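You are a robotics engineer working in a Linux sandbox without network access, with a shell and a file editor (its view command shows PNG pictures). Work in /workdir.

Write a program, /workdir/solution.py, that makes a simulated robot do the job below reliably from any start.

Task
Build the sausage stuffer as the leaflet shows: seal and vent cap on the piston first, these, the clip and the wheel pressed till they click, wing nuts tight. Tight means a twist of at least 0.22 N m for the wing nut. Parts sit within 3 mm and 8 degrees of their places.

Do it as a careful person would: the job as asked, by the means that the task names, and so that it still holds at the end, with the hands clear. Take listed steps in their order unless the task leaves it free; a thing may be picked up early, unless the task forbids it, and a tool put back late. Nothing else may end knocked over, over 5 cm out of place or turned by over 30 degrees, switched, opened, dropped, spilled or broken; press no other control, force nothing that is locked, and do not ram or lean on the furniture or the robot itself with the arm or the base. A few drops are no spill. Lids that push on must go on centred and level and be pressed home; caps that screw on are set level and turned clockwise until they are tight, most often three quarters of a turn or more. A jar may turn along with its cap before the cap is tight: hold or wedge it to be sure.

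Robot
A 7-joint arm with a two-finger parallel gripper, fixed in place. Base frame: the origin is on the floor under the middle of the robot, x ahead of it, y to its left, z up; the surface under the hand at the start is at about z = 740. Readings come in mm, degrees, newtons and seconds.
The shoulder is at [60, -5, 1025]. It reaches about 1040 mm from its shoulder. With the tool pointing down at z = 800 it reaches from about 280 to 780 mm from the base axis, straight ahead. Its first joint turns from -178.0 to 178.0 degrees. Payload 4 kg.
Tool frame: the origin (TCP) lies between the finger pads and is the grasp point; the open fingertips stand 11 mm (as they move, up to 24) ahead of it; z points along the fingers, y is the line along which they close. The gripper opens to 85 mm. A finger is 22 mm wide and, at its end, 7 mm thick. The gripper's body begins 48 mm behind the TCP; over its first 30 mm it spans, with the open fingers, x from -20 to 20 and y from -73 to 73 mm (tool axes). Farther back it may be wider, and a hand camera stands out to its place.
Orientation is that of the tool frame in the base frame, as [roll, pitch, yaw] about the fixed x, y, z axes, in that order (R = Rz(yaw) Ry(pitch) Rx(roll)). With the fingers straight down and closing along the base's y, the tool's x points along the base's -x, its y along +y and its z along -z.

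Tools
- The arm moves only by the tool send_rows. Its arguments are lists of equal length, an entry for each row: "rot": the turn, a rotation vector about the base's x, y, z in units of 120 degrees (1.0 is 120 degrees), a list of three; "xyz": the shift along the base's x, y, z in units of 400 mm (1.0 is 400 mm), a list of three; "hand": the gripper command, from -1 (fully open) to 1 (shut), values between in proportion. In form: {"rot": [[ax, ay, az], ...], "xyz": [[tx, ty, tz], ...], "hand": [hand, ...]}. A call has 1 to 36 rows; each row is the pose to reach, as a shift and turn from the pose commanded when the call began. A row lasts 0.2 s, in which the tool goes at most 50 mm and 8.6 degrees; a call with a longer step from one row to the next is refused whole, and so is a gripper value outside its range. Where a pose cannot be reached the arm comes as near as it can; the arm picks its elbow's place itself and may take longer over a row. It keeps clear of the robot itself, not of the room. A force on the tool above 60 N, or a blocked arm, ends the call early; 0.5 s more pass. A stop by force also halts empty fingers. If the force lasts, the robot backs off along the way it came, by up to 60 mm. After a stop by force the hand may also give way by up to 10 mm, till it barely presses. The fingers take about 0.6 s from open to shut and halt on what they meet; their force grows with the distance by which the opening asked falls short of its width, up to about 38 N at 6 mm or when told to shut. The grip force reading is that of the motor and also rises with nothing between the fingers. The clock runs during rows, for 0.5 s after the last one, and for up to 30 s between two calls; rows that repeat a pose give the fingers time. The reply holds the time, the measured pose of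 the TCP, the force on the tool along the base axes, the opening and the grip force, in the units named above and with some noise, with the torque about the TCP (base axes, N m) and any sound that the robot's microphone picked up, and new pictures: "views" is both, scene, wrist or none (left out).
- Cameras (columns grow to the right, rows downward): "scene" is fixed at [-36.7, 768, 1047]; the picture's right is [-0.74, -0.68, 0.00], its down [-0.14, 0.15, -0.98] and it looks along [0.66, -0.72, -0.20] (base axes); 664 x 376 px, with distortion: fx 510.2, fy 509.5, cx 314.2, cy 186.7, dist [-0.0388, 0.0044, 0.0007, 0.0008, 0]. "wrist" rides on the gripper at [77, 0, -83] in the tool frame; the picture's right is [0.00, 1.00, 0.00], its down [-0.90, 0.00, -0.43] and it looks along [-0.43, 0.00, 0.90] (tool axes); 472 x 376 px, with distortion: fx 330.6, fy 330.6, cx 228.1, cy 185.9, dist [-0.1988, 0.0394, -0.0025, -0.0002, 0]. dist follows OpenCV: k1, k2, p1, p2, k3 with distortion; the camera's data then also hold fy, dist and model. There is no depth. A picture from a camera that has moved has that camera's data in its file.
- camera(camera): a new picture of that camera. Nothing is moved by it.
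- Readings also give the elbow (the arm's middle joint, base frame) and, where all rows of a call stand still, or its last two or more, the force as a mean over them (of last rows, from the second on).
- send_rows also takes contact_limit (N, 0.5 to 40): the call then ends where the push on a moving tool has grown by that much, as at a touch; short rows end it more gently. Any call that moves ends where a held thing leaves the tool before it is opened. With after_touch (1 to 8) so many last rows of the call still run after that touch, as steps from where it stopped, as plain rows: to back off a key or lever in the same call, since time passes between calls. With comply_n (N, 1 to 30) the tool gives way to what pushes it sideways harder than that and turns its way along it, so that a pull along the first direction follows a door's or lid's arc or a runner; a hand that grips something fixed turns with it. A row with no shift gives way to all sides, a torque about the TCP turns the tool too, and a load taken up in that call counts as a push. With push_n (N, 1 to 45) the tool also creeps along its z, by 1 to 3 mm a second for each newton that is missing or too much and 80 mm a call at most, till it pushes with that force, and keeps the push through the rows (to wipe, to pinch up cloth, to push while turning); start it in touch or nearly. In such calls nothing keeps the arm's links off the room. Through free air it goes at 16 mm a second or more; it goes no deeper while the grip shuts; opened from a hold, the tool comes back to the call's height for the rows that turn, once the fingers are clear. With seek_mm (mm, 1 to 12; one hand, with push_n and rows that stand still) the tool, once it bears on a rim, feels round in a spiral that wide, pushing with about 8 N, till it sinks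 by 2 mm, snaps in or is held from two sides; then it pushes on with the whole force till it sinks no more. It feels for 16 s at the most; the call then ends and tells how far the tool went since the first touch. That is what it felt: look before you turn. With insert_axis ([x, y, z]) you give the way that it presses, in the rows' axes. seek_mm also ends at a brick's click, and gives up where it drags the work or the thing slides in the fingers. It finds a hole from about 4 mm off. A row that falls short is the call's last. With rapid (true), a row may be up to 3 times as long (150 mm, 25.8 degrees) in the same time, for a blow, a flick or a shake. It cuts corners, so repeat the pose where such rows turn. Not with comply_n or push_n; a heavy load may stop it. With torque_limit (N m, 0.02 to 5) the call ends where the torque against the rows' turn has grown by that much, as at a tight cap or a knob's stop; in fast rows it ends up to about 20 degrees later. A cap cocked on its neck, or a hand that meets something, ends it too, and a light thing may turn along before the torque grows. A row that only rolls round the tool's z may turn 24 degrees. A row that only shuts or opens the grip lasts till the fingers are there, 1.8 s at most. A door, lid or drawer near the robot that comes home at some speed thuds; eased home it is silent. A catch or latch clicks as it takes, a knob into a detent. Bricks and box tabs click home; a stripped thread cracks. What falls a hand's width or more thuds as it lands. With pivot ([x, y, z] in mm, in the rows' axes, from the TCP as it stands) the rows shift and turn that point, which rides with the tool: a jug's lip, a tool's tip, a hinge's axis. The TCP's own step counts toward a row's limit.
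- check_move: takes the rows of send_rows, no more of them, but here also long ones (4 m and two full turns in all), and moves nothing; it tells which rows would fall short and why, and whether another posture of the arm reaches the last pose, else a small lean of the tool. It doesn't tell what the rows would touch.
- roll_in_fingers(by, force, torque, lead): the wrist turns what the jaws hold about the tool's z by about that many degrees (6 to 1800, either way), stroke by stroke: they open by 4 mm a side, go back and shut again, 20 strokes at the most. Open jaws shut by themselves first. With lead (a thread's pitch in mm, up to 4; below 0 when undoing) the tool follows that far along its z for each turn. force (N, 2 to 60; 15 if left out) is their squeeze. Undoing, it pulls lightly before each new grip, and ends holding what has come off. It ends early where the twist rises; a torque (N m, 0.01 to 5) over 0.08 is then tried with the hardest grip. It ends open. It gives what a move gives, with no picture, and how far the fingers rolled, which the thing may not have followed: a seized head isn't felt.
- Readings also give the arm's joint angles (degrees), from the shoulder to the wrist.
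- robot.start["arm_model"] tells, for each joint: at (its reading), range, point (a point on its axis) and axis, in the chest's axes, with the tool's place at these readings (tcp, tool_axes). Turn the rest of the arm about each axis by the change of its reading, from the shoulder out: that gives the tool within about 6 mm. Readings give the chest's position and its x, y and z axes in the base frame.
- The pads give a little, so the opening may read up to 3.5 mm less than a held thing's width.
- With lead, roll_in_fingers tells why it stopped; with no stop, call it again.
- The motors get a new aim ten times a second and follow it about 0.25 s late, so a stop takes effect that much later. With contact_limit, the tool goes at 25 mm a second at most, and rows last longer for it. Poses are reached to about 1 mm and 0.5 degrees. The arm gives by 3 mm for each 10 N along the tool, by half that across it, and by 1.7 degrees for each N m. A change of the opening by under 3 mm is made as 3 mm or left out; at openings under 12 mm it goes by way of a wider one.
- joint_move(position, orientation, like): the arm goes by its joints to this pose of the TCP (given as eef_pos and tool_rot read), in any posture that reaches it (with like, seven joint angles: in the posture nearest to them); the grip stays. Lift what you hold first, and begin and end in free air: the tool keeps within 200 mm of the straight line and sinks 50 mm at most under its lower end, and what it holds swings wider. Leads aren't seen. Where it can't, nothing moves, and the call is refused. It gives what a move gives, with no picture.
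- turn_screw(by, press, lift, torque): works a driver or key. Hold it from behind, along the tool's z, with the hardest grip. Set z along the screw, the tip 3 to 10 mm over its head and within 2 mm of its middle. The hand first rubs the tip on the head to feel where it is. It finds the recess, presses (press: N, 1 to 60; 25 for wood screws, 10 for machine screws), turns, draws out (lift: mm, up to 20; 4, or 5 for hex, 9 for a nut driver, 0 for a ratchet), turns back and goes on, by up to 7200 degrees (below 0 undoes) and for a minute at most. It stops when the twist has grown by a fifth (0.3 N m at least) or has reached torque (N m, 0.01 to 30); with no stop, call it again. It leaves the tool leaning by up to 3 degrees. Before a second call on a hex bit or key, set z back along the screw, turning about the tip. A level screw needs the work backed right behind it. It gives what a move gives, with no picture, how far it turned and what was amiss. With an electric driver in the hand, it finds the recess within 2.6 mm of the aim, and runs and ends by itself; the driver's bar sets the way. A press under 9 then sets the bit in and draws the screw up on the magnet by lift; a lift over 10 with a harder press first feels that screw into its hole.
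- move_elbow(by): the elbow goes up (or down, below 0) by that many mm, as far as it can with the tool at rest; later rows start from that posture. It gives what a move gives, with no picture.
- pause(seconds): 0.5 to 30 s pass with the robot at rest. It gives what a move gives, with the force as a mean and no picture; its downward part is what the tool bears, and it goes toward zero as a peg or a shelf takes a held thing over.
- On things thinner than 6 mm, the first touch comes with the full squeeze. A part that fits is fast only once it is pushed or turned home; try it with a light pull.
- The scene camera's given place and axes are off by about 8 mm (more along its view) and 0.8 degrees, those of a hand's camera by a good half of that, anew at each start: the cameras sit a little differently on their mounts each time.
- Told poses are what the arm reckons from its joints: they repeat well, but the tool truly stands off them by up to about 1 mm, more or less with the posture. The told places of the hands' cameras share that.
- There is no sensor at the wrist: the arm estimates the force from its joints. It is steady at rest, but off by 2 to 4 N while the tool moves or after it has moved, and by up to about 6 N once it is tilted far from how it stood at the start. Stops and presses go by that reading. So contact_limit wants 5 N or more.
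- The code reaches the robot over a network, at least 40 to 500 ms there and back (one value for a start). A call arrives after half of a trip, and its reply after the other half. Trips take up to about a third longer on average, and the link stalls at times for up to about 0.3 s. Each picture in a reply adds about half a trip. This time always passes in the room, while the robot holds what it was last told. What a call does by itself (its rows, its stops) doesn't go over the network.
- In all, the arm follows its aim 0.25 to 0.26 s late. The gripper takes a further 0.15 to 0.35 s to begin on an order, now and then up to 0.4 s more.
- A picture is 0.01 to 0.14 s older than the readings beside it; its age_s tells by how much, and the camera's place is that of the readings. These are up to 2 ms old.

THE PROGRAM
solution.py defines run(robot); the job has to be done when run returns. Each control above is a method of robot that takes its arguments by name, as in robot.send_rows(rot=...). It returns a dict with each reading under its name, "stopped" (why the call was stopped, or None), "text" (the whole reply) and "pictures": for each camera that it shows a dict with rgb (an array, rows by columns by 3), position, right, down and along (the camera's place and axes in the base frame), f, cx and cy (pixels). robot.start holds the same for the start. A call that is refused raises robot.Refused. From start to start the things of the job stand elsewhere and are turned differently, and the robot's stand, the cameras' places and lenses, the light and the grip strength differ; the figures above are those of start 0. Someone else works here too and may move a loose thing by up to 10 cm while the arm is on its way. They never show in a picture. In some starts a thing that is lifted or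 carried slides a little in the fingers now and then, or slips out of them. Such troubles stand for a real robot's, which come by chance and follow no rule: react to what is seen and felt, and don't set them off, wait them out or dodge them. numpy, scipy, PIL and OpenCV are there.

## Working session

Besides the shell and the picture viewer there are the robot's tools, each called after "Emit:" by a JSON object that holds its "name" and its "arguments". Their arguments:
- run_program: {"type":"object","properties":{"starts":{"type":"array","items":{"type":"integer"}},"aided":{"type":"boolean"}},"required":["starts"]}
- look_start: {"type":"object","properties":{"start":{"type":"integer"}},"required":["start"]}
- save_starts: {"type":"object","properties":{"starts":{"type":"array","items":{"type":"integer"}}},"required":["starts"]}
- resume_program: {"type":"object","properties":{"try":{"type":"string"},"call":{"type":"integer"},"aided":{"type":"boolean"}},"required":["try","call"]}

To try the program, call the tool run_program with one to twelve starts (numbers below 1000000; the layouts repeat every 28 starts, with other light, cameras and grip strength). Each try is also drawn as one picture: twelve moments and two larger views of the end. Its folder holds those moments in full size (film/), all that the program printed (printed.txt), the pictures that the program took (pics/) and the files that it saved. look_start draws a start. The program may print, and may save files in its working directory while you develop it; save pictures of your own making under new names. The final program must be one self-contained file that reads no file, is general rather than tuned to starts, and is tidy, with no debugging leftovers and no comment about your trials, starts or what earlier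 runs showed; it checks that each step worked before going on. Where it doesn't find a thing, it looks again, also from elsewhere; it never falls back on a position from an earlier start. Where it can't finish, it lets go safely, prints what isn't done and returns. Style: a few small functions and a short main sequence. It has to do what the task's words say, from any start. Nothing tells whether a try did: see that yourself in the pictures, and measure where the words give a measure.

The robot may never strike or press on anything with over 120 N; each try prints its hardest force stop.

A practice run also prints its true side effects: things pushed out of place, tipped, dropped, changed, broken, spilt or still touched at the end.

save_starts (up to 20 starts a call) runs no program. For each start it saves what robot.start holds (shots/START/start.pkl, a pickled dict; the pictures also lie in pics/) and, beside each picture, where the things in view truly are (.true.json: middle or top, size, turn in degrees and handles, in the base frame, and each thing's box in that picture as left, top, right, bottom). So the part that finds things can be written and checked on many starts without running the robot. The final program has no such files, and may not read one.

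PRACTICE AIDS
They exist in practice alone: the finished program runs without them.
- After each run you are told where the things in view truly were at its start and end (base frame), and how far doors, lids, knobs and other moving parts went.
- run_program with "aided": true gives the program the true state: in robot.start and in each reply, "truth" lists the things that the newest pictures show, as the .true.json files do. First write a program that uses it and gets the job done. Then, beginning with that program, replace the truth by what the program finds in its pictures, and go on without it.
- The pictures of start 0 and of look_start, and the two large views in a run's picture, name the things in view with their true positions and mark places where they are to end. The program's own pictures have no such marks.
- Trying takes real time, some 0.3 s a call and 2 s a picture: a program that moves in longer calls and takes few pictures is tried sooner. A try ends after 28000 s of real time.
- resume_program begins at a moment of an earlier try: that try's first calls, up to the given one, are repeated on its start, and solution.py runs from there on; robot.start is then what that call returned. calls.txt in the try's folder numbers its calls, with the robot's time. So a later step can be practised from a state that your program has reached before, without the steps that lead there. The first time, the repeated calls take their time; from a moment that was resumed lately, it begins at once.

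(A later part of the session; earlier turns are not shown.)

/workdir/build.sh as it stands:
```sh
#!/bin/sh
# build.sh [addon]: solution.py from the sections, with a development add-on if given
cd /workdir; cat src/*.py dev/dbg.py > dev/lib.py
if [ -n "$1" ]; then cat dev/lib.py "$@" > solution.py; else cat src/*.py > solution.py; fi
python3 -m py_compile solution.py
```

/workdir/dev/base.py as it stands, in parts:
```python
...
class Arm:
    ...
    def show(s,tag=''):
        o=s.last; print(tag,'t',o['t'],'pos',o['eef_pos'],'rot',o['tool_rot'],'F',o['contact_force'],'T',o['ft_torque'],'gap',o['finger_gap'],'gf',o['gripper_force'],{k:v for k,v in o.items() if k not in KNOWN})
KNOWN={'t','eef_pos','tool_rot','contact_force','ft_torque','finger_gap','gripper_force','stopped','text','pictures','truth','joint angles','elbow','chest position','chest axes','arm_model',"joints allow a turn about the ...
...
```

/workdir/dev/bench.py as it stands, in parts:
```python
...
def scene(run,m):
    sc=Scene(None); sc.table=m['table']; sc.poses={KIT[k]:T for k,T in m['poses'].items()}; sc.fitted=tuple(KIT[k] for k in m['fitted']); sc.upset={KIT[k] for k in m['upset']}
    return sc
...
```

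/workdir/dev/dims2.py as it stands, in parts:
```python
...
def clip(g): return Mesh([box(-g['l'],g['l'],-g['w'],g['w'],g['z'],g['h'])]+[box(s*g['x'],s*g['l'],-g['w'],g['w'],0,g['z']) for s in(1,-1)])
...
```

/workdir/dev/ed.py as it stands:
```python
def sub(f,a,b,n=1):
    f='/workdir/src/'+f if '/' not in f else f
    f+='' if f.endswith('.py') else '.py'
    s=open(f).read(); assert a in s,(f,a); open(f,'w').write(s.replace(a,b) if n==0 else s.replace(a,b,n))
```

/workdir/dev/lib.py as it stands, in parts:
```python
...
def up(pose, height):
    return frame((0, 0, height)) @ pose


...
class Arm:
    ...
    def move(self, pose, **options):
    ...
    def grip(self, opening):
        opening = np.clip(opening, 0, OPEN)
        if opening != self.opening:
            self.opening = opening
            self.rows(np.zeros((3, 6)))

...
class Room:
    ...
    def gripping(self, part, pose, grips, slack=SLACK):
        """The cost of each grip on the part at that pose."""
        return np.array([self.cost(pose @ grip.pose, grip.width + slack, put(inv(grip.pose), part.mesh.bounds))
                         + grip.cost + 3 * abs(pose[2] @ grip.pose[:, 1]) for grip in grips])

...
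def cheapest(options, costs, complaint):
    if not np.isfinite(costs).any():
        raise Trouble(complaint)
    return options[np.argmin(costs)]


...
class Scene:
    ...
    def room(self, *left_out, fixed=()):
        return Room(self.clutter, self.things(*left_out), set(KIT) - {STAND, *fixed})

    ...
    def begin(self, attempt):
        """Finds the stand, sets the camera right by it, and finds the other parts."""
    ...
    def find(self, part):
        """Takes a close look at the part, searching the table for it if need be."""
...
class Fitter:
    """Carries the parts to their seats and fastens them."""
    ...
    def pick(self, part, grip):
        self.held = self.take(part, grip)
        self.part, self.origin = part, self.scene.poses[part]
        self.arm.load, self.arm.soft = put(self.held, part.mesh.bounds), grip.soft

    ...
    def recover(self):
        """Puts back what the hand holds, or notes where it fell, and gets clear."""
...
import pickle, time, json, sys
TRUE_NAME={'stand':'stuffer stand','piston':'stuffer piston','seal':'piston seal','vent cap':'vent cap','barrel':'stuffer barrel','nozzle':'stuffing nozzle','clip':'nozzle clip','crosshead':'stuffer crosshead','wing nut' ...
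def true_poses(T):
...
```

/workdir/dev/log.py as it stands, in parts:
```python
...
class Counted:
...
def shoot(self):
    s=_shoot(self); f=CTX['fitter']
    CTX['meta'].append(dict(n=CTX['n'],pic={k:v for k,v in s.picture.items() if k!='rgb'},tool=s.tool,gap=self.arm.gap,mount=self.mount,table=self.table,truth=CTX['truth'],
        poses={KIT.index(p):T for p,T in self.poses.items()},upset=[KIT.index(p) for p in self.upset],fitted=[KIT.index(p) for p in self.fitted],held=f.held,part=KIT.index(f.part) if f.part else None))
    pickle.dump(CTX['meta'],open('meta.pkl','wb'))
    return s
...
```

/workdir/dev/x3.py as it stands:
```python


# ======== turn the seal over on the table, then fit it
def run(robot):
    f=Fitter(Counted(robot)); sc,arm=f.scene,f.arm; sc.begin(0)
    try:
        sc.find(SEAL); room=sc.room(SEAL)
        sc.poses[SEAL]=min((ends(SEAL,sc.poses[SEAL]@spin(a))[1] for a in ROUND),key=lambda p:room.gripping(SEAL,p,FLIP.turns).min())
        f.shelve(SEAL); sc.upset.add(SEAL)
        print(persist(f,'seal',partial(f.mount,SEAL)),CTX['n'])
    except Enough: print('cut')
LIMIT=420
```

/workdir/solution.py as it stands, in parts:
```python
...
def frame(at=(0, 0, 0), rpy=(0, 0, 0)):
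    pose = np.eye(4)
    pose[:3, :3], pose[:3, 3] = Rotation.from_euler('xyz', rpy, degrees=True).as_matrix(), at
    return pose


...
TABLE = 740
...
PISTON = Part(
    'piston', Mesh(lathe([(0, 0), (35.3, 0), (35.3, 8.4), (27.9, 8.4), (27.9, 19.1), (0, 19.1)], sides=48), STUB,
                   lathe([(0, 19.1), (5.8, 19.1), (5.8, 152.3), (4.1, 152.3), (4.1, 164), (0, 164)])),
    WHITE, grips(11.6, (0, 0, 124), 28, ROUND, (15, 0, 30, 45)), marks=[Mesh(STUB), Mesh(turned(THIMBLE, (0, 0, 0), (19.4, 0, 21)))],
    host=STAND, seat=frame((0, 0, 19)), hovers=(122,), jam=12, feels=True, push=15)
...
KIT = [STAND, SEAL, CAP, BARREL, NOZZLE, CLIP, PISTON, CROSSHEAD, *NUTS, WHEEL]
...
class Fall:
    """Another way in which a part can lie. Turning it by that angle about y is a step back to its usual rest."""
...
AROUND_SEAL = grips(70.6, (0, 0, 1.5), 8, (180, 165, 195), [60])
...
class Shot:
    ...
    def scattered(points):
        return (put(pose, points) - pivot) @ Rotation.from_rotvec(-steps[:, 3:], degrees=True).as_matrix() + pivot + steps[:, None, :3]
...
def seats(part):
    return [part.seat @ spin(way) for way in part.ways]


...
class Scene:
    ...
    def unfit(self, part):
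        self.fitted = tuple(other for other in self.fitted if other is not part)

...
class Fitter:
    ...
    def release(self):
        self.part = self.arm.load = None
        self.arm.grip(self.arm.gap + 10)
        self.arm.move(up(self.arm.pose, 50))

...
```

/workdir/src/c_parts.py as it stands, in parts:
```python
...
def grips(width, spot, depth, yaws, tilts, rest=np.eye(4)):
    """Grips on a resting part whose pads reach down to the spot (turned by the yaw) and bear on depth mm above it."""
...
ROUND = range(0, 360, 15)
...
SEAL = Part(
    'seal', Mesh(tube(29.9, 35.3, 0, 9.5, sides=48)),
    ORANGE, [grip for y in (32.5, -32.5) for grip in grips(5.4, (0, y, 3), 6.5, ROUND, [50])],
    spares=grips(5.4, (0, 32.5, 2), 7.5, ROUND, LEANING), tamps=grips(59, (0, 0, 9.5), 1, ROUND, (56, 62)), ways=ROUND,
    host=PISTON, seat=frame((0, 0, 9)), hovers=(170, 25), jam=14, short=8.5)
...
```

```bash
cd /workdir; grep -v "^ *[0-9]* *[0-9]* *\. " runs/052_start25/log.txt | sed -n 30,140p | cut -c1-190; echo; grep -v "^ *[0-9]* *[0-9]* *\. " runs/052_start3/log.txt | sed -n 15,140p | cut -c1-150
```

```text
  65    127  set_down [595.7 -64.0 774.1 | 0.0 -75.0 120.0]
  69    139   lower 17
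  71    144   release
  73    146 ===== seal cpu 31
  73    146 mount seal 0
  73    146  fit seal
  73    146   fetch seal
  73    146    right piston
  73    146     find piston
  79    156      locate piston 0.76+0.78 0.22 0.20 [519.3 187.6 740.0 | 0.0 0.0 -2.4] est-true (1.3 0.6 0.0) yaw -2/-28 tilt 0
  91    178      align piston d (0.0 0.0 0.0 0.0 0.0 0.0) m 0.78 [519.3 187.7 740.0 | 0.0 0.0 -2.4] est-true (1.3 0.7 0.0) yaw -2/-28 tilt 0
  91    178      align piston d (-0.4 -0.2 0.0 0.0 0.0 0.0) m 0.64 [519.0 187.4 740.0 | 0.0 0.0 -2.4] est-true (1.0 0.4 0.0) yaw -2/-28 tilt 0
  91    178      align piston d (-0.7 -0.0 0.0 0.0 0.0 0.0) m 0.66 [518.6 187.6 740.0 | 0.0 0.0 -2.4] est-true (0.6 0.6 0.0) yaw -2/-28 tilt 0
  91    178      align piston d (0.0 0.0 0.0 0.0 0.0 1.5) m 0.70 [519.4 187.7 740.0 | 0.0 0.0 -31.0] est-true (1.4 0.7 0.0) yaw -31/-28 tilt 0
  91    178    right seal
  91    178     find seal
  97    192      locate seal 0.78+0.80/0.82 0.26 0.26+0.10/0.30 0.17 [581.8 -41.3 740.0 | 0.0 0.0 3.0] est-true (0.8 -0.3 -0.2) yaw 3/-98 tilt 180
 114    230      locate seal 0.78+0.67/0.71 0.26 0.26+0.07/0.18 0.17 [581.8 -41.0 740.0 | 0.0 0.0 2.1] est-true (0.8 -0.0 -0.2) yaw 2/-98 tilt 180
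 114    230    pick seal grip(5)
 114    230     take seal grip(5)
 121    245      align seal d (0.1 -0.3 0.0 0.0 0.0 0.5) m 0.63 [581.9 -41.3 740.0 | 0.0 0.0 2.6] est-true (0.9 -0.3 -0.2) yaw 3/-98 tilt 180
 127    254     TOOK gap 6.1 of 5.4 [587.8 -8.0 767.0 | -179.5 -50.2 -27.5] (-0.5 -0.0 -0.2 -0.0 -0.2 0.0)
 127    254   insert seal [0.0 0.0 9.0 | 0.0 0.0 45.0]
 132    260    align seal d (0.3 -0.4 -0.2 -1.0 -2.5 -0.1) m 0.58 [519.9 187.0 918.4 | -1.5 -2.1 13.8] est-true (0.7 -0.9 -0.8) yaw 14/-87 tilt 179
 132    260    SIGHT seal px 1.2 old est-true (0.5 -0.6 -0.6) yaw 14/-87 tilt 179 fit est-true (0.5 -0.9 -0.6) yaw 14/-87 tilt 179
 132    260    align piston d (-0.5 0.1 0.0 0.0 0.0 -0.0) m 0.63 [518.9 187.7 740.0 | 0.0 0.0 -31.0] est-true (0.9 0.7 0.0) yaw -31/-28 tilt 0
 134    263    align seal d (0.1 0.4 0.3 -0.6 -2.0 0.0) m 0.52 [519.2 188.5 774.2 | -1.0 -1.8 13.9] est-true (1.0 0.6 -0.0) yaw 14/-87 tilt 179
 134    263    SIGHT seal px 0.8 old est-true (1.1 0.1 -0.3) yaw 14/-87 tilt 179 fit est-true (1.2 0.5 -0.3) yaw 14/-87 tilt 179
 134    263    align piston d (0.5 -0.4 0.0 0.0 0.0 1.9) m 0.71 [519.3 187.3 740.0 | 0.0 0.0 -29.1] est-true (1.3 0.3 0.0) yaw -29/-28 tilt 0
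 136    265    lower 21.5
 137    268    bear 3 (-4.6 3.8 -0.1)
 138    269   IN seal (0.1 -0.2 7.7 -0.1 -0.3 0.0)
 139    270   release
 141    273  confirm seal [0.0 0.0 9.0 | 0.0 0.0 45.0]
 142    273   align seal d (-0.5 -2.0 -8.5 0.2 -0.0 -0.0) m 0.66 [518.8 185.3 749.0 | 0.2 -0.1 15.9] est-true (0.8 0.3 -0.2) yaw 16/-85 tilt 180
 142    273   -> 1
 142    273  tamp seal
 147    280   align piston d (-1.1 -2.9 0.0 0.0 0.0 -0.2) m 0.51 [518.2 184.4 740.0 | 0.0 0.0 -29.3] est-true (0.2 -0.6 0.0) yaw -29/-28 tilt 0
 152    286   lower 13
 153    288   bear 34 (-5.4 2.5 -0.3)
 160    297  flip_seal
 160    297   unseat_seal
 160    297    TROUBLE there is no room to take it off gap 58.0
 160    297 recover
 162    300 mount seal 1
 162    300  right piston
 162    300   find piston
 168    311    locate piston 0.57+0.40 0.35 0.21 [511.0 178.7 740.0 | 0.0 0.0 -10.7] est-true (1.0 0.7 0.0) yaw -11/-27 tilt 0
 180    333    align piston d (0.2 0.2 0.0 0.0 0.0 0.0) m 0.39 [511.3 178.9 740.0 | 0.0 0.0 -10.7] est-true (1.3 0.9 0.0) yaw -11/-27 tilt 0
 180    333    align piston d (-0.3 -0.5 0.0 0.0 0.0 0.0) m 0.57 [510.7 178.3 740.0 | 0.0 0.0 -10.7] est-true (0.7 0.3 0.0) yaw -11/-27 tilt 0
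 180    333    align piston d (-0.1 0.1 0.0 0.0 0.0 0.0) m 0.62 [511.0 178.8 740.0 | 0.0 0.0 -10.7] est-true (1.0 0.8 0.0) yaw -11/-27 tilt 0
 180    333    align piston d (0.0 0.0 0.0 0.0 0.0 0.9) m 0.58 [511.1 178.8 740.0 | 0.0 0.0 -27.8] est-true (1.1 0.8 0.0) yaw -28/-27 tilt 0
 180    333  fit seal
 180    333   fetch seal
 180    333    right piston
 180    333     find piston
 186    346      locate piston 0.53+0.38 0.32 0.18 [511.1 178.7 740.0 | 0.0 0.0 -12.4] est-true (1.1 0.7 0.0) yaw -12/-27 tilt 0
 198    368      align piston d (0.0 0.0 0.0 0.0 0.0 0.0) m 0.36 [511.1 178.7 740.0 | 0.0 0.0 -12.4] est-true (1.1 0.7 0.0) yaw -12/-27 tilt 0
 198    368      align piston d (0.0 -0.4 0.0 0.0 0.0 0.0) m 0.55 [511.1 178.3 740.0 | 0.0 0.0 -12.4] est-true (1.1 0.3 0.0) yaw -12/-27 tilt 0
 198    368      align piston d (0.1 0.3 0.0 0.0 0.0 0.0) m 0.61 [511.1 178.9 740.0 | 0.0 0.0 -12.4] est-true (1.1 0.9 0.0) yaw -12/-27 tilt 0
 198    368      align piston d (-0.0 -0.0 0.0 0.0 0.0 0.4) m 0.56 [511.1 178.7 740.0 | 0.0 0.0 -27.0] est-true (1.1 0.7 0.0) yaw -27/-27 tilt 0
 198    368    right seal
 198    368     find seal
 204    381      locate seal 0.60+0.49/0.74 0.17 0.14 [510.6 178.1 748.9 | 4.7 0.2 -0.1] est-true (0.6 -0.3 -0.4) yaw -0/-84 tilt 180
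 220    425      locate seal 0.60+0.42/0.70 0.17 0.14 [510.4 177.8 749.2 | 0.5 -0.5 -15.5] est-true (0.4 -0.2 -0.0) yaw -15/-84 tilt 180
 220    425     shelve seal
 220    425      clear  seal
 220    425       find piston
 225    434        locate piston 0.50+0.50 0.19 0.17 [509.9 178.6 740.0 | 0.0 0.0 1.1] est-true (-0.1 0.6 0.0) yaw 1/-27 tilt 0
 237    456        align piston d (0.0 -0.0 0.0 0.0 0.0 0.0) m 0.49 [509.9 178.6 740.0 | 0.0 0.0 1.1] est-true (-0.1 0.6 0.0) yaw 1/-27 tilt 0
 237    456        align piston d (0.2 -0.6 0.0 0.0 0.0 0.0) m 0.58 [510.1 178.0 740.0 | 0.0 0.0 1.1] est-true (0.1 0.0 0.0) yaw 1/-27 tilt 0
 237    456        align piston d (0.7 0.3 0.0 0.0 0.0 0.0) m 0.64 [510.7 178.9 740.0 | 0.0 0.0 1.1] est-true (0.7 0.9 0.0) yaw 1/-27 tilt 0
 237    456        align piston d (0.1 0.0 0.0 0.0 0.0 0.8) m 0.63 [510.0 178.6 740.0 | 0.0 0.0 -28.1] est-true (0.0 0.6 0.0) yaw -28/-27 tilt 0
 237    456       shelve piston
 237    456        pick piston grip(12)
 237    456         take piston grip(12)
 244    471          align piston d (0.6 -0.6 0.0 0.0 0.0 -0.1) m 0.67 [510.6 178.0 740.0 | 0.0 0.0 -28.2] est-true (0.6 0.0 0.0) yaw -28/-27 tilt 0
 247    477         TOOK gap 12.0 of 11.6 [508.4 177.2 890.1 | 180.0 -15.0 16.9] (-0.1 0.0 0.0 0.0 0.0 0.0)
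 247    477        set_down [598.0 -68.0 740.0 | 0.0 0.0 -45.0]
 250    483         lower 17
 252    486         release
 254    490     find seal
 259    497      locate seal 0.18 0.12 0.12 NOT FOUND
 263    501      locate seal 0.14 0.12 0.12 NOT FOUND
 263    501      sweep -0.9088
 290    532      locate barrel 0.68+0.53 0.68+0.54 0.68+0.55 0.68+0.56 0.68+0.57 0.68+0.58 0.68+0.59 0.68+0.56 0.68+0.57 0.68+0.55 0.68+0.53 0.68+0.53 0.45+0.29 0.45+0.41 [784.2 445.8 740.0 
 290    532      locate piston 0.75+0.61 0.35 0.34 [598.6 -66.9 740.0 | 0.0 0.0 -0.2] 
 290    532      locate crosshead 0.77+0.77 0.77+0.76 0.57+0.42 0.57+0.43 0.57+0.43 0.57+0.42 [579.8 55.1 740.0 | 0.0 0.0 45.7] 
 290    532      locate seal 0.45+0.44/0.67 0.14 0.14 [598.4 -67.2 750.2 | 1.3 0.4 -2.2] 
 290    532      locate wheel 0.88+0.66 0.88+0.66 0.88+0.67 0.88+0.66 0.88+0.66 0.88+0.66 0.88+0.67 0.88+0.67 0.88+0.68 0.88+0.67 0.88+0.65 0.88+0.66 0.42+0.19 0.26 [773.2 -57.7 740.0 | 0.0 
 290    532      locate nozzle 0.70+0.76 0.70+0.32 0.54+0.29 0.47+0.36 [602.9 320.5 755.7 | 8.0 0.0 -97.3] 
 290    532      locate clip 0.86+0.64 0.86+0.63 0.42+0.33 0.42+0.31 [495.8 491.4 740.0 | 0.0 0.0 93.0] 
 290    532      locate vent cap 0.85+0.79 0.85+0.78 0.85+0.49 0.85+0.51 0.85+0.45 0.85+0.71 0.85+0.73 0.85+0.72 0.85+0.44 0.85+0.50 0.85+0.42 0.85+0.72 0.14 0.14 [491.9 364.1 746.3 | 168.2 
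 290    532      locate wing nut0 0.67+0.69 0.67+0.58 0.67+0.44 0.67+0.43 0.67+0.42 0.67+0.57 0.67+0.70 0.67+0.57 0.67+0.43 0.67+0.42 0.67+0.43 0.67+0.56 0.54+0.35 0.54+0.33 [672.0 377.0 740
 290    532      locate wing nut1 0.54+0.35 0.54+0.33 0.49+0.19 NOT FOUND
 294    560      locate seal 0.54+0.47/0.72 0.26 0.26+0.10/0.20 0.15 [599.1 -67.6 748.0 | 3.0 -2.0 -0.6] est-true (0.9 -0.8 -1.2) yaw -1/-101 tilt 180
 310    595      locate seal 0.54+0.42/0.68 0.26 0.26+0.11/0.21 0.15 [598.5 -67.7 749.7 | -0.1 -0.3 4.7] est-true (0.5 -0.7 0.4) yaw 5/-101 tilt 180
 310    595     shelve seal
 310    595      clear  seal
 310    595       find piston
 315    604        locate piston 0.60+0.16 0.50+0.50 0.29 [598.2 -67.0 740.0 | 0.0 0.0 -1.8] est-true (0.2 -0.0 0.0) yaw -2/-44 tilt 0
 327    627        align piston d (0.1 -0.0 0.0 0.0 0.0 0.0) m 0.51 [598.3 -67.1 740.0 | 0.0 0.0 -1.8] est-true (0.3 -0.1 0.0) yaw -2/-44 tilt 0
 327    627        align piston d (0.4 -0.2 0.0 0.0 0.0 0.0) m 0.62 [598.6 -67.2 740.0 | 0.0 0.0 -1.8] est-true (0.6 -0.2 0.0) yaw -2/-44 tilt 0
 327    627        align piston d (0.5 0.2 0.0 0.0 0.0 0.0) m 0.64 [598.7 -66.8 740.0 | 0.0 0.0 -1.8] est-true (0.7 0.2 0.0) yaw -2/-44 tilt 0
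 327    627        align piston d (0.0 -0.0 0.0 0.0 0.0 -0.0) m 0.64 [598.2 -67.0 740.0 | 0.0 0.0 -43.9] est-true (0.2 -0.0 0.0) yaw -44/-44 tilt 0
 327    627       shelve piston
 327    627        pick piston grip(12)
 327    627         take piston grip(12)
 334    642          align piston d (0.3 -0.3 0.0 0.0 0.0 -0.0) m 0.66 [598.5 -67.4 740.0 | 0.0 0.0 -43.9] est-true (0.5 -0.4 0.0) yaw -44/-44 tilt 0
 339    650         TOOK gap 12.0 of 11.6 [596.0 -66.4 889.9 | 179.6 -15.3 -14.2] (-0.6 0.0 -0.3 -0.0 -0.3 -0.0)
 339    650        set_down [694.0 28.0 740.0 | 0.0 0.0 -30.0]

  30     39  locate seal 0.89+0.85 0.20 0.20 [410.6 468.8 740.0 | 0.0 0.0 -5.1] 
  30     39  locate wheel 0.87+0.70 0.87+0.70 0.87+0.71 0.87+0.71 0.87+0.71 0.87+0.70 0.87+0.70 0.87+0.70 0.87+0.70 0.87+0.70 0.87+0.70 0.87+0.71 0.40
  30     39  locate nozzle 0.72+0.80 0.72+0.34 0.46+0.30 0.45+0.29 [492.1 364.8 755.7 | 8.0 0.0 -95.1] 
  30     39  locate clip 0.82+0.71 0.82+0.71 0.42+0.20 0.40+0.31 [672.5 507.7 740.0 | 0.0 0.0 -167.1] 
  30     39  locate vent cap 0.86+0.69 0.86+0.66 0.86+0.46 0.86+0.46 0.86+0.40 0.86+0.53 0.86+0.72 0.86+0.64 0.86+0.47 0.86+0.42 0.86+0.40 0.86+0.51 0
  30     39  locate wing nut0 0.73+0.70 0.73+0.70 0.69+0.62 0.69+0.52 0.69+0.43 0.69+0.45 0.69+0.50 0.69+0.60 0.69+0.51 0.69+0.44 0.69+0.43 0.69+0.52 
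  30     39  locate wing nut1 0.69+0.62 0.69+0.52 0.69+0.43 0.69+0.45 0.69+0.50 0.69+0.60 0.69+0.51 0.69+0.44 0.69+0.43 0.69+0.52 0.53+0.33 0.53+0.34 
  52    106  calibrate [614.9 264.7 740.0 | 0.0 0.0 -89.2] (-1.2 -1.2 -0.1 -0.1 0.1 -0.0) m 0.73
  52    106 find seal
  56    115  locate seal 0.83+0.72 0.18 0.18 [410.8 469.3 740.0 | 0.0 0.0 3.9] est-true (-0.2 0.3 -0.2) yaw 4/-8 tilt 0
  56    115 shelve seal
  56    115  pick seal grip(71)
  56    115   take seal grip(71)
  61    123    align seal d (1.0 0.2 0.0 0.0 0.0 4.2) m 0.57 [411.8 469.5 749.5 | 180.0 0.0 -171.9] est-true (0.8 0.5 -0.2) yaw -172/-8 tilt 0
  67    131   TOOK gap 56.0 of 70.6 [408.3 469.4 761.8 | -179.8 44.8 -171.7] (0.8 0.0 0.8 0.0 -0.2 -0.0)
  67    131  set_down [642.8 -48.8 774.1 | 0.0 -75.0 135.0]
  73    146   lower 17
  75    150   release
  77    152 ===== seal cpu 30
  77    152 mount seal 0
  77    152  fit seal
  77    152   fetch seal
  77    152    right piston
  77    152     find piston
  83    163      locate piston 0.69+0.82 0.59+0.22 0.39 [658.5 75.6 740.0 | 0.0 0.0 0.1] est-true (0.5 -0.4 0.0) yaw 0/-151 tilt 0
  95    182      align piston d (0.0 0.0 0.0 0.0 0.0 0.0) m 0.82 [658.5 75.6 740.0 | 0.0 0.0 0.1] est-true (0.5 -0.4 0.0) yaw 0/-151 tilt 0
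  95    182      align piston d (0.3 0.0 0.0 0.0 0.0 0.0) m 0.73 [658.8 75.6 740.0 | 0.0 0.0 0.1] est-true (0.8 -0.4 0.0) yaw 0/-151 tilt 0
  95    182      align piston d (0.1 -0.1 0.0 0.0 0.0 0.0) m 0.76 [658.6 75.4 740.0 | 0.0 0.0 0.1] est-true (0.6 -0.6 0.0) yaw 0/-151 tilt 0
  95    182      align piston d (0.0 -0.0 0.0 0.0 0.0 -0.5) m 0.79 [658.5 75.6 740.0 | 0.0 0.0 -150.4] est-true (0.5 -0.4 0.0) yaw -150/-151 tilt 0
  95    182    right seal
  95    182     find seal
 100    191      locate seal 0.37 0.37+0.27/0.51 0.13 0.12 NOT FOUND
 104    196      locate seal 0.37 0.37+0.42/0.67 0.20 0.15 [624.2 -157.5 852.6 | 0.7 -2.9 -1.3] est-true (212.9 -635.5 112.4) yaw -1/-5 tilt 0
 119    232      locate seal 0.37 0.37+0.34/0.41 0.20 0.15 NOT FOUND
 119    232      sweep -0.3881
 149    266      locate barrel 0.67+0.68 0.67+0.67 0.67+0.66 0.67+0.64 0.67+0.65 0.67+0.72 0.67+0.67 0.67+0.65 0.67+0.65 0.67+0.66 0.67+0.67 0.67+0.68
 149    266      locate piston 0.83+0.77 0.43+0.38 0.38 [658.7 75.7 740.0 | 0.0 0.0 -1.6] 
 149    266      locate crosshead 0.76+0.82 0.76+0.82 0.56+0.40 0.56+0.40 0.56+0.47 0.56+0.48 [503.8 89.0 740.0 | 0.0 0.0 -125.8] 
 149    266      locate seal 0.90+0.86/0.87 0.20 0.20 [410.7 478.0 740.0 | 0.0 0.0 -0.4] 
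 149    266      locate wheel 0.87+0.68 0.87+0.68 0.87+0.67 0.87+0.67 0.87+0.69 0.87+0.68 0.87+0.68 0.87+0.68 0.87+0.68 0.87+0.68 0.87+0.69 0.87+0.68 
 149    266      locate nozzle 0.73+0.78 0.73+0.34 0.47+0.31 0.46+0.31 [492.6 365.4 755.7 | 8.0 0.0 -94.8] 
 149    266      locate clip 0.81+0.73 0.81+0.72 [672.9 508.3 740.0 | 0.0 0.0 12.7] 
 149    266      locate vent cap 0.85+0.68 0.85+0.60 0.85+0.44 0.85+0.46 0.85+0.41 0.85+0.54 0.85+0.70 0.85+0.64 0.85+0.51 0.85+0.42 0.85+0.41 0.85+0.
 149    266      locate wing nut0 0.75+0.70 0.75+0.69 0.74+0.67 0.74+0.56 0.74+0.68 0.74+0.59 0.52+0.22 0.52+0.21 [412.4 167.4 740.0 | 0.0 0.0 106.8] 
 149    266      locate wing nut1 0.74+0.67 0.74+0.56 0.74+0.68 0.74+0.59 0.52+0.22 0.52+0.21 0.48+0.15 [377.8 223.1 740.0 | 0.0 0.0 -105.0] 
 153    294      locate seal 0.84+0.73/0.77 0.18 0.18 [410.6 478.2 740.0 | 0.0 0.0 -3.0] est-true (-0.4 0.2 -0.2) yaw -3/-5 tilt 0
 169    334      locate seal 0.84+0.74/0.76 0.18 0.18 [410.8 478.2 740.0 | 0.0 0.0 8.8] est-true (-0.2 0.2 -0.2) yaw 9/-5 tilt 0
 169    334    pick seal grip(5)
 169    334     take seal grip(5)
 176    348      align seal d (0.2 -0.3 0.0 0.0 0.0 -2.4) m 0.73 [410.9 477.9 740.0 | 0.0 0.0 6.4] est-true (-0.1 -0.1 -0.2) yaw 6/-5 tilt 0
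 183    357     TOOK gap 5.6 of 5.4 [436.2 455.2 766.9 | 179.4 -50.0 66.8] (0.1 0.0 0.3 0.0 -0.0 -0.0)
 183    357   insert seal [0.0 0.0 9.0 | 0.0 0.0 -90.0]
 191    372    align seal d (-0.7 0.6 -0.2 -0.1 -0.9 0.1) m 0.69 [657.7 76.3 918.8 | 0.9 -0.0 -91.6] est-true (0.6 0.3 -0.4) yaw -92/-100 tilt 0
 191    372    SIGHT seal px 2.4 old est-true (1.4 -0.3 -0.3) yaw -92/-100 tilt 0 fit est-true (1.5 -0.2 -0.3) yaw -92/-100 tilt 0
 191    372    align piston d (0.0 -0.0 0.0 0.0 0.0 -0.0) m 0.57 [658.7 75.6 740.0 | 0.0 0.0 -1.6] est-true (0.7 -0.4 0.0) yaw -2/-151 tilt 0
 193    374    align seal d (-1.5 0.6 0.1 0.0 -0.4 0.0) m 0.61 [657.4 75.9 774.1 | 0.5 -0.0 -91.2] est-true (0.4 -0.1 -0.2) yaw -91/-100 tilt 0
 193    374    SIGHT seal px 3.8 old est-true (1.9 -0.8 -0.2) yaw -91/-100 tilt 0 fit est-true (0.4 -0.1 -0.2) yaw -91/-100 tilt 0
 193    374    align piston d (-0.2 -0.2 0.0 0.0 0.0 1.3) m 0.72 [658.4 75.4 740.0 | 0.0 0.0 -0.3] est-true (0.4 -0.6 0.0) yaw -0/-151 tilt 0
 196    378    lower 21.5
 197    380    bear 3 (-2.1 -0.3 0.9)
 197    380   IN seal (0.4 0.5 7.3 0.1 -0.0 0.3)
 198    381   release
 200    384  confirm seal [0.0 0.0 9.0 | 0.0 0.0 -90.0]
 201    384   align seal d (0.4 -0.1 -7.3 -0.1 0.1 -0.4) m 0.79 [658.9 75.4 750.2 | -0.1 -0.1 -90.7] est-true (-0.1 0.4 -0.0) yaw -91/-99 tilt 0
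 201    384   -> 1
 201    384  tamp seal
 206    390   align piston d (0.2 -0.1 0.0 0.0 0.0 0.2) m 0.73 [658.7 75.4 740.0 | 0.0 0.0 -0.1] est-true (-0.3 -0.6 0.0) yaw -0/-151 tilt 0
 209    393   lower 13
 210    395   bear 34 (0.6 0.6 0.7)
```

```bash
cd /workdir; sed -n 18,32p runs/052_start25/log.txt | cut -c1-260; grep -n "tamp seal" -A22 runs/052_start25/log.txt | sed -n 1,24p | cut -c1-170; for r in 046 047 048 049 050; do grep -H "TOOK gap.*70.6" runs/${r}_start*/log.txt | cut -c1-150; grep -H "FLIP = " runs/${r}_start25/solution.py | cut -c1-140; done; grep -H "locate seal.*tilt" runs/04[6-9]_start3/log.txt | cut -c1-30,60-190 | head -20
```

```text
  28     36  locate clip 0.85+0.61 0.85+0.60 0.42+0.30 0.41+0.30 [496.5 490.5 740.0 | 0.0 0.0 93.1] 
  28     36  locate vent cap 0.86+0.73 0.86+0.72 0.86+0.50 0.86+0.49 0.86+0.48 0.86+0.75 0.86+0.79 0.86+0.78 0.86+0.49 0.86+0.45 0.86+0.49 0.86+0.71 0.14 0.14 [492.4 363.3 746.3 | 167.2 -90.0 0.0] 
  28     36  locate wing nut0 0.66+0.70 0.66+0.57 0.66+0.45 0.66+0.45 0.66+0.45 0.66+0.56 0.66+0.69 0.66+0.57 0.66+0.44 0.66+0.46 0.66+0.44 0.66+0.57 0.63+0.63 0.63+0.50 0.63+0.42 0.63+0.50 0.63+0.63 0.63+0.53 0.63+0.40 0.63+0.50 0.53+0.34 0.53+0.34 [672.4 376
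  28     36  locate wing nut1 0.63+0.63 0.63+0.50 0.63+0.42 0.63+0.50 0.63+0.63 0.63+0.53 0.63+0.40 0.63+0.50 0.53+0.34 0.53+0.34 0.49+0.14 [459.7 32.4 740.0 | 0.0 0.0 -128.4] 
  49    102  calibrate [721.9 229.4 740.0 | 0.0 0.0 -89.1] (-0.6 -0.2 -0.0 -0.0 -0.0 -0.1) m 0.66
  49    102 find seal
  52    108  locate seal 0.84+0.72 0.20 0.18 [621.3 459.7 740.0 | 0.0 0.0 -0.2] est-true (1.3 -0.3 -0.2) yaw -0/74 tilt 0
  52    108 shelve seal
  52    108  pick seal grip(71)
  52    108   take seal grip(71)
  57    116    align seal d (0.1 0.5 0.0 -0.0 0.0 0.7) m 0.78 [621.4 460.2 749.5 | -180.0 0.0 -149.5] est-true (1.4 0.2 -0.2) yaw -149/74 tilt 0
  65    127   TOOK gap 55.7 of 70.6 [617.5 457.5 760.1 | 179.8 -60.0 30.7] (-1.2 0.0 0.1 0.0 -0.0 -0.0)
  65    127  set_down [595.7 -64.0 774.1 | 0.0 -75.0 120.0]
  69    139   lower 17
  70    143    . [589.6 -54.6 772.7 | -179.8 45.2 120.1] F (-2.4 0.9 -0.7) Tz 0.23 gap 54.3   
69: 142    273  tamp seal
70- 147    280   align piston d (-1.1 -2.9 0.0 0.0 0.0 -0.2) m 0.51 [518.2 184.4 740.0 | 0.0 0.0 -29.3] est-true (0.2 -0.6 0.0) yaw -29/-28 tilt 0
71- 152    286   lower 13
72- 153    288    . [509.8 189.2 778.7 | -179.9 -56.2 -29.4] F (-5.9 2.5 0.2) Tz 0.11 gap 59.7  stopped in row 8: the force on the tool changed by 
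73- 153    288   bear 34 (-5.4 2.5 -0.3)
74- 154    289    . [510.0 189.3 778.5 | -179.8 -56.5 -29.5] F (-7.9 2.0 7.7) Tz 0.16 gap 59.7   
75- 155    291    . [511.3 188.5 776.1 | 179.9 -56.7 -29.5] F (-6.9 2.4 14.0) Tz -0.07 gap 69.5   
76- 156    293    . [511.0 191.0 777.2 | 178.9 -57.2 -28.7] F (-7.8 3.5 20.0) Tz 0.16 gap 62.9   
77- 157    294    . [511.1 191.1 776.9 | 178.4 -57.6 -28.3] F (-6.0 4.5 27.1) Tz 0.01 gap 62.9   
78- 158    295    . [511.1 191.0 776.5 | 177.8 -57.7 -27.6] F (-6.9 5.3 34.3) Tz -0.09 gap 62.9   
79- 159    296   . [508.0 187.7 795.2 | -177.8 -54.4 -30.9] F (-3.8 4.0 -0.6) Tz -0.45 gap 58.0  stopped in row 2: the held thing left the tool; th 
80- 160    297  flip_seal
81- 160    297   unseat_seal
82- 160    297    TROUBLE there is no room to take it off gap 58.0
83- 160    297 recover
84- 162    300 mount seal 1
85- 162    300  right piston
86- 162    300   find piston
87- 168    311    locate piston 0.57+0.40 0.35 0.21 [511.0 178.7 740.0 | 0.0 0.0 -10.7] est-true (1.0 0.7 0.0) yaw -11/-27 tilt 0
88- 180    333    align piston d (0.2 0.2 0.0 0.0 0.0 0.0) m 0.39 [511.3 178.9 740.0 | 0.0 0.0 -10.7] est-true (1.3 0.9 0.0) yaw -11/-27 tilt 0
89- 180    333    align piston d (-0.3 -0.5 0.0 0.0 0.0 0.0) m 0.57 [510.7 178.3 740.0 | 0.0 0.0 -10.7] est-true (0.7 0.3 0.0) yaw -11/-27 tilt 0
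90- 180    333    align piston d (-0.1 0.1 0.0 0.0 0.0 0.0) m 0.62 [511.0 178.8 740.0 | 0.0 0.0 -10.7] est-true (1.0 0.8 0.0) yaw -11/-27 tilt 0
91- 180    333    align piston d (0.0 0.0 0.0 0.0 0.0 0.9) m 0.58 [511.1 178.8 740.0 | 0.0 0.0 -27.8] est-true (1.1 0.8 0.0) yaw -28/-27 tilt 0
runs/046_start25/solution.py:FLIP = Fall(SEAL, (0, 180, 0), 105, 70.6, 0, 1.5, 8)
runs/047_start25/log.txt:  68    132   TOOK gap 68.4 of 70.6 [618.0 456.7 758.8 | -179.4 -60.1 48.6] (-0.1 0.0 -0.6 0.0 -0.1 -0.0)
runs/047_start25/log.txt: 211    402     TOOK gap 70.9 of 70.6 [516.7 181.2 768.3 | -179.8 -60.1 80.3] (-0.3 0.0 0.0 0.0 -0.1 -0.0)
runs/047_start25/log.txt: 270    507     TOOK gap 70.5 of 70.6 [514.6 182.1 768.1 | -179.2 -60.2 76.9] (-0.2 0.0 -0.2 0.0 -0.2 -0.0)
runs/047_start25/log.txt: 332    615     TOOK gap 70.9 of 70.6 [511.5 179.6 767.7 | -179.8 -59.9 78.9] (0.5 0.0 0.1 0.0 0.1 -0.0)
runs/047_start25/log.txt: 393    722     TOOK gap 70.9 of 70.6 [510.7 180.2 768.5 | 178.9 -59.9 80.3] (-0.2 0.0 0.6 0.0 0.1 -0.0)
runs/047_start25/log.txt: 454    830     TOOK gap 70.9 of 70.6 [509.0 180.4 768.4 | 179.1 -59.8 78.9] (-0.3 0.0 0.1 0.0 0.2 -0.0)
runs/047_start25/log.txt: 508    926     TOOK gap 70.9 of 70.6 [506.0 180.7 769.6 | -179.7 45.3 -101.5] (-0.0 0.0 0.0 -0.0 0.3 0.0)
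runs/047_start3/log.txt:  68    135   TOOK gap 69.2 of 70.6 [406.2 469.0 760.8 | -180.0 44.9 -175.9] (-0.2 0.0 0.4 -0.0 -0.1 -0.0)
runs/047_start25/solution.py:FLIP = Fall(SEAL, (0, 180, 0), 105, 70.6, 0, 1.5, 8, squeeze=3)
runs/048_start25/solution.py:FLIP = Fall(SEAL, (0, 180, 0), 105, 70.6, 0, 1.5, 8, play=14)
runs/049_start25/log.txt:  65    123   TOOK gap 53.6 of 70.6 [617.2 457.6 760.5 | 179.5 -60.2 33.2] (-1.5 0.0 0.3 0.0 -0.2 -0.0)
runs/049_start25/log.txt: 184    329     TOOK gap 70.5 of 70.6 [514.0 181.4 769.4 | -179.9 45.1 -87.8] (-0.4 0.0 0.1 -0.0 0.1 0.0)
runs/049_start25/log.txt: 234    419     TOOK gap 70.5 of 70.6 [513.4 180.6 769.2 | -179.9 45.0 -88.5] (-0.4 0.0 -0.2 -0.0 0.0 0.0)
runs/049_start25/solution.py:FLIP = Fall(SEAL, (0, 180, 0), 105, 70.6, 0, 1.5, 8, play=8, soft=True)
runs/050_start25/solution.py:FLIP = Fall(SEAL, (0, 180, 0), 105, 70.6, 0, 1.5, 8, play=8, soft=True)
runs/046_start3/log.txt:  56  0.18 0.18 [410.7 469.4 740.0 | 0.0 0.0 4.0] est-true (-0.3 0.4 -0.2) yaw 4/-8 tilt 0
runs/047_start3/log.txt:  56  0.18 0.18 [410.9 469.6 740.0 | 0.0 0.0 1.9] est-true (-0.1 0.6 -0.2) yaw 2/-8 tilt 0
runs/047_start3/log.txt: 137  .75 0.18 0.17 [409.4 469.2 740.0 | 0.0 0.0 3.4] est-true (0.4 0.2 -0.2) yaw 3/-6 tilt 0
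runs/047_start3/log.txt: 153  .74 0.85+0.79 0.18 0.17 [409.6 469.3 740.0 | 0.0 0.0 -0.2] est-true (0.6 0.3 -0.2) yaw -0/-6 tilt 0
runs/048_start3/log.txt:  56  0.18 0.18 [410.9 469.4 740.0 | 0.0 0.0 1.5] est-true (-0.1 0.4 -0.2) yaw 2/-8 tilt 0
runs/049_start3/log.txt:  56  0.18 0.17 [410.8 469.4 740.0 | 0.0 0.0 1.2] est-true (-0.2 0.4 -0.2) yaw 1/-8 tilt 0grep: runs/050_start*/log.txt: No such file or directory
```

```bash
cd /workdir; cat > dev/x4.py <<'EOF'


# ======== which outer grips hold the seal
def run(robot):
    f=Fitter(Counted(robot)); sc,arm=f.scene,f.arm; sc.begin(0)
    def z(): 
        sc.shoot(); t=[t for t in CTX['truth'] if t['name']=='piston seal']; return t and (t[0]['centre'][2],t[0]['tilt'])
    for tilt,spot,close in (-45,1.5,54.6),(60,1.5,54.6),(-45,3.5,54.6),(-45,1.5,46),(60,1.5,46),(-45,1.5,62),(0,1.5,54.6),(-45,1.5,35):
        try:
            sc.find(SEAL); room=sc.room(SEAL); gs=grips(70.6,(0,0,spot),8,ROUND,[tilt])
            g=replace(cheapest(gs,room.gripping(SEAL,sc.poses[SEAL],gs),'no'),play=62.6-close,soft=True)
            f.pick(SEAL,g); arm.load=None; out=[arm.gap,arm.reply['gripper_force']]; p=arm.pose
            arm.move(up(p,8),pace=4); out+=[z(),arm.gap]; arm.move(up(p,40)); out+=[z(),arm.gap,arm.reply['gripper_force']]
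            arm.move(up(p,2)); arm.grip(85); arm.move(up(p,50)); f.part=None
            print(tilt,spot,close,out)
        except Trouble as e: print(tilt,spot,close,e); f.recover()
LIMIT=900
EOF
./build.sh dev/log.py dev/x4.py
```

```text
(no output)
```

Emit:
{"name": "run_program", "arguments": {"starts": [3,25], "aided": true}}

```text
start 3: the program ran to its end; ended at 657 s after 356 calls; force stops 1, the hardest at 60 N; side effects: none; picture: runs/053_start3/film.png
truly, at the start (base frame, mm): stuffer stand middle [606.0, 264.0, 824.0], turned -89.0 degrees; stuffer barrel middle [588.0, 437.0, 797.0], turned -29.0 degrees; stuffing nozzle middle [459.0, 368.0, 751.0], turned -95.0 degrees; stuffer piston middle [658.0, 76.0, 822.0], turned -151.0 degrees; stuffer crosshead middle [503.0, 89.0, 751.0], turned 54.0 degrees; nozzle clip middle [673.0, 508.0, 748.0], turned -167.0 degrees; piston seal middle [411.0, 469.0, 745.0], turned -8.0 degrees; vent cap middle [386.0, -56.0, 746.0], turned 164.0 degrees; wing nut middle [378.0, 223.0, 750.0], turned -104.0 degrees; wing nut middle [412.0, 167.0, 750.0], turned 107.0 degrees; hand wheel middle [531.0, -10.0, 752.0], turned 39.0 degrees; yellow sprouting tier middle [466.0, -169.0, 761.0], turned 61.0 degrees; orange sprouting tier middle [641.0, -193.0, 761.0], turned 11.0 degrees; siphon cap middle [488.0, -307.0, 751.0], turned -89.0 degrees
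truly, at the end (base frame, mm): stuffer stand middle [606.0, 264.0, 824.0], turned -89.0 degrees; stuffer barrel middle [588.0, 437.0, 797.0], turned -29.0 degrees; stuffing nozzle middle [459.0, 368.0, 751.0], turned -95.0 degrees; stuffer piston middle [658.0, 76.0, 822.0], turned -151.0 degrees; stuffer crosshead middle [503.0, 89.0, 751.0], turned 54.0 degrees; nozzle clip middle [673.0, 508.0, 748.0], turned -167.0 degrees; piston seal middle [419.0, 474.0, 745.0], turned -6.0 degrees; wing nut middle [378.0, 223.0, 750.0], turned -104.0 degrees; hand wheel middle [531.0, -10.0, 752.0], turned 39.0 degrees
-45 1.5 54.6 a pose was out of reach
60 1.5 54.6 [55.6, 1.6, (748.0, 0), 55.6, (781.0, 1), 55.6, 0.8]
-45 3.5 54.6 [55.2, 1.5, (752.0, 0), 55.2, (785.0, 0), 55.2, 1.0]
-45 1.5 46 [47.2, 3.1, (751.0, 0), 47.2, (785.0, 0), 47.2, 2.4]
60 1.5 46 [46.8, 3.0, (752.0, 0), 46.8, (784.0, 0), 46.8, 2.9]
-45 1.5 62 a pose was out of reach
0 1.5 54.6 the hand met something
-45 1.5 35 [37.6, 7.9, (753.0, 0), 37.6, (785.0, 0), 37.6, 7.6]

start 25: the program ran to its end; ended at 594 s after 306 calls; force stops 0; side effects: none; picture: runs/053_start25/film.png
truly, at the start (base frame, mm): stuffer stand middle [712.0, 229.0, 824.0], turned -89.0 degrees; stuffer barrel middle [778.0, 442.0, 797.0], turned -58.0 degrees; stuffing nozzle middle [569.0, 324.0, 751.0], turned -97.0 degrees; stuffer piston middle [518.0, 187.0, 822.0], turned -28.0 degrees; stuffer crosshead middle [579.0, 55.0, 751.0], turned 46.0 degrees; nozzle clip middle [496.0, 491.0, 748.0], turned 93.0 degrees; piston seal middle [620.0, 460.0, 745.0], turned 74.0 degrees; vent cap middle [499.0, 362.0, 746.0], turned 167.0 degrees; wing nut middle [671.0, 377.0, 750.0], turned -116.0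 degrees; wing nut middle [459.0, 33.0, 750.0], turned 51.0 degrees; hand wheel middle [772.0, -58.0, 752.0], turned 46.0 degrees
truly, at the end (base frame, mm): stuffer stand middle [712.0, 229.0, 824.0], turned -89.0 degrees; stuffer barrel middle [778.0, 442.0, 797.0], turned -58.0 degrees; stuffing nozzle middle [569.0, 324.0, 751.0], turned -97.0 degrees; stuffer piston middle [518.0, 187.0, 822.0], turned -28.0 degrees; stuffer crosshead middle [579.0, 55.0, 751.0], turned 46.0 degrees; nozzle clip middle [496.0, 491.0, 748.0], turned 93.0 degrees; piston seal middle [625.0, 465.0, 745.0], turned 66.0 degrees; vent cap middle [499.0, 362.0, 746.0], turned 167.0 degrees; wing nut middle [671.0, 377.0, 750.0], turned -116.0 degrees; wing nut middle [459.0, 33.0, 750.0], turned 51.0 degrees; leaflet middle [960.0, 232.0, 873.0], turned -89.0 degrees
-45 1.5 54.6 [54.0, 1.7, (750.0, 0), 53.6, (784.0, 0), 53.6, 0.9]
60 1.5 54.6 a pose was out of reach
-45 3.5 54.6 [55.3, 1.3, (751.0, 0), 54.7, (783.0, 0), 54.7, 0.7]
-45 1.5 46 [45.6, 2.5, (753.0, 0), 45.6, (783.0, 0), 45.6, 2.7]
60 1.5 46 [46.4, 2.5, (751.0, 0), 46.4, (784.0, 0), 46.4, 2.1]
-45 1.5 62 a pose was out of reach
0 1.5 54.6 no
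-45 1.5 35 [38.0, 9.0, (756.0, 6), 37.6, (788.0, 6), 37.6, 7.7]
```

```bash
cd /workdir; cat > dev/e_.py <<'EOF'
from ed import sub
sub('c_parts', "AROUND_SEAL = grips(70.6, (0, 0, 1.5), 8, (180, 165, 195), [60])", "AROUND_SEAL = grips(70.6, (0, 0, 1.5), 8, (*range(-30, 31, 15), *range(120, 241, 15)), [60])          # clear of the piston's vent")
sub('c_parts', "FLIP = Fall(SEAL, (0, 180, 0), 105, 70.6, 0, 1.5, 8, play=8, soft=True)", "FLIP = Fall(SEAL, (0, 180, 0), 105, 70.6, 0, 4.5, 5, play=20, soft=True)")
sub('h_fitter', '''        arm, scene, piston = self.arm, self.scene, self.scene.poses[PISTON]
        scene.unfit(SEAL)
        del self.seats[SEAL]
        scene.poses[SEAL] = piston @ SEAL.seat
        costs = scene.room(SEAL, fixed=KIT).gripping(SEAL, up(scene.poses[SEAL], 4), AROUND_SEAL)
        self.pick(SEAL, cheapest(AROUND_SEAL, costs, 'there is no room to take it off'))
        for place in (0, 0, 32), (22, 0, 32), (22, 0, 21):
            arm.move(piston @ frame(place) @ inv(self.held), pace=5)
        self.release()
''', '''        arm, scene = self.arm, self.scene
        scene.find(PISTON)
        scene.unfit(SEAL)
        scene.poses[SEAL] = scene.poses[PISTON] @ SEAL.seat
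        costs = scene.room(SEAL, fixed=KIT).gripping(SEAL, up(scene.poses[SEAL], 4), AROUND_SEAL)
        self.pick(SEAL, cheapest(AROUND_SEAL, costs, 'there is no room to take it off'))
        back = frame(arm.pose[:3, 2] * (-25, -25, 0)) @ arm.pose
        for pose in up(arm.pose, 23), up(back, 23), up(back, 12):
            arm.move(pose, pace=5)
        self.release()
''')
sub('d_vision', '''        merit = np.minimum(scattered(body)[..., 2].min(1) + 2 - TABLE, 0) / 5 - norm(steps[:, 3:], axis=1) / 400
''', '''        low = scattered(body)[..., 2].min(1) - TABLE
        merit = -abs(low - low.clip(-2, 40)) / 5 - norm(steps[:, 3:], axis=1) / 400
''')
EOF
cd dev; python3 e_.py; cd ..; ./build.sh dev/log.py dev/x3.py; sed -i 's/^LIMIT=420/LIMIT=520/' solution.py
```

```text
(no output)
```

Emit:
{"name": "run_program", "arguments": {"starts": [25,3], "aided": true}}

```text
start 25: the program ran to its end; ended at 806 s after 437 calls; force stops 0; side effects: none; picture: runs/054_start25/film.png
truly, at the start (base frame, mm): stuffer stand middle [712.0, 229.0, 824.0], turned -89.0 degrees; stuffer barrel middle [778.0, 442.0, 797.0], turned -58.0 degrees; stuffing nozzle middle [569.0, 324.0, 751.0], turned -97.0 degrees; stuffer piston middle [518.0, 187.0, 822.0], turned -28.0 degrees; stuffer crosshead middle [579.0, 55.0, 751.0], turned 46.0 degrees; nozzle clip middle [496.0, 491.0, 748.0], turned 93.0 degrees; piston seal middle [620.0, 460.0, 745.0], turned 74.0 degrees; vent cap middle [499.0, 362.0, 746.0], turned 167.0 degrees; wing nut middle [671.0, 377.0, 750.0], turned -116.0 degrees; wing nut middle [459.0, 33.0, 750.0], turned 51.0 degrees; hand wheel middle [772.0, -58.0, 752.0], turned 46.0 degrees
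truly, at the end (base frame, mm): stuffer stand middle [712.0, 229.0, 824.0], turned -89.0 degrees; stuffer barrel middle [778.0, 442.0, 797.0], turned -58.0 degrees; stuffing nozzle middle [569.0, 324.0, 751.0], turned -97.0 degrees; stuffer piston middle [514.0, 185.0, 822.0], turned -27.0 degrees; stuffer crosshead middle [579.0, 55.0, 751.0], turned 45.0 degrees; nozzle clip middle [496.0, 491.0, 748.0], turned 93.0 degrees; piston seal middle [514.0, 185.0, 754.0], turned 100.0 degrees; vent cap middle [499.0, 362.0, 746.0], turned 167.0 degrees; wing nut middle [671.0, 377.0, 750.0], turned -116.0 degrees; wing nut middle [459.0, 33.0, 750.0], turned 53.0 degrees; hand wheel middle [772.0, -58.0, 752.0], turned 46.0 degrees; yellow sprouting tier middle [572.0, -205.0, 761.0], turned 61.0 degrees; leaflet middle [960.0, 232.0, 873.0], turned -89.0 degrees
Trying to seal: it has not clicked.
True 437

start 3: the program ran to its end; ended at 384 s after 212 calls; force stops 0; side effects: none; picture: runs/054_start3/film.png
truly, at the start (base frame, mm): stuffer stand middle [606.0, 264.0, 824.0], turned -89.0 degrees; stuffer barrel middle [588.0, 437.0, 797.0], turned -29.0 degrees; stuffing nozzle middle [459.0, 368.0, 751.0], turned -95.0 degrees; stuffer piston middle [658.0, 76.0, 822.0], turned -151.0 degrees; stuffer crosshead middle [503.0, 89.0, 751.0], turned 54.0 degrees; nozzle clip middle [673.0, 508.0, 748.0], turned -167.0 degrees; piston seal middle [411.0, 469.0, 745.0], turned -8.0 degrees; vent cap middle [386.0, -56.0, 746.0], turned 164.0 degrees; wing nut middle [378.0, 223.0, 750.0], turned -104.0 degrees; wing nut middle [412.0, 167.0, 750.0], turned 107.0 degrees; hand wheel middle [531.0, -10.0, 752.0], turned 39.0 degrees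; yellow sprouting tier middle [466.0, -169.0, 761.0], turned 61.0 degrees; orange sprouting tier middle [641.0, -193.0, 761.0], turned 11.0 degrees; siphon cap middle [488.0, -307.0, 751.0], turned -89.0 degrees
truly, at the end (base frame, mm): stuffer stand middle [606.0, 264.0, 824.0], turned -89.0 degrees; stuffer barrel middle [588.0, 437.0, 797.0], turned -29.0 degrees; stuffing nozzle middle [459.0, 368.0, 751.0], turned -95.0 degrees; stuffer piston middle [657.0, 76.0, 822.0], turned -151.0 degrees; stuffer crosshead middle [503.0, 89.0, 751.0], turned 54.0 degrees; nozzle clip middle [673.0, 508.0, 748.0], turned -167.0 degrees; piston seal middle [657.0, 76.0, 754.0], turned 74.0 degrees; vent cap middle [386.0, -56.0, 746.0], turned 164.0 degrees; wing nut middle [378.0, 223.0, 750.0], turned -104.0 degrees; wing nut middle [412.0, 167.0, 750.0], turned 107.0 degrees; hand wheel middle [531.0, -10.0, 752.0], turned 39.0 degrees; leaflet middle [853.0, 268.0, 873.0], turned -89.0 degrees; orange sprouting tier middle [641.0, -193.0, 761.0], turned 11.0 degrees; yellow sprouting tier middle [466.0, -169.0, 761.0], turned 61.0 degrees; sprouter catch bowl middle [614.0, -365.0, 765.0], turned -89.0 degrees
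True 212
```

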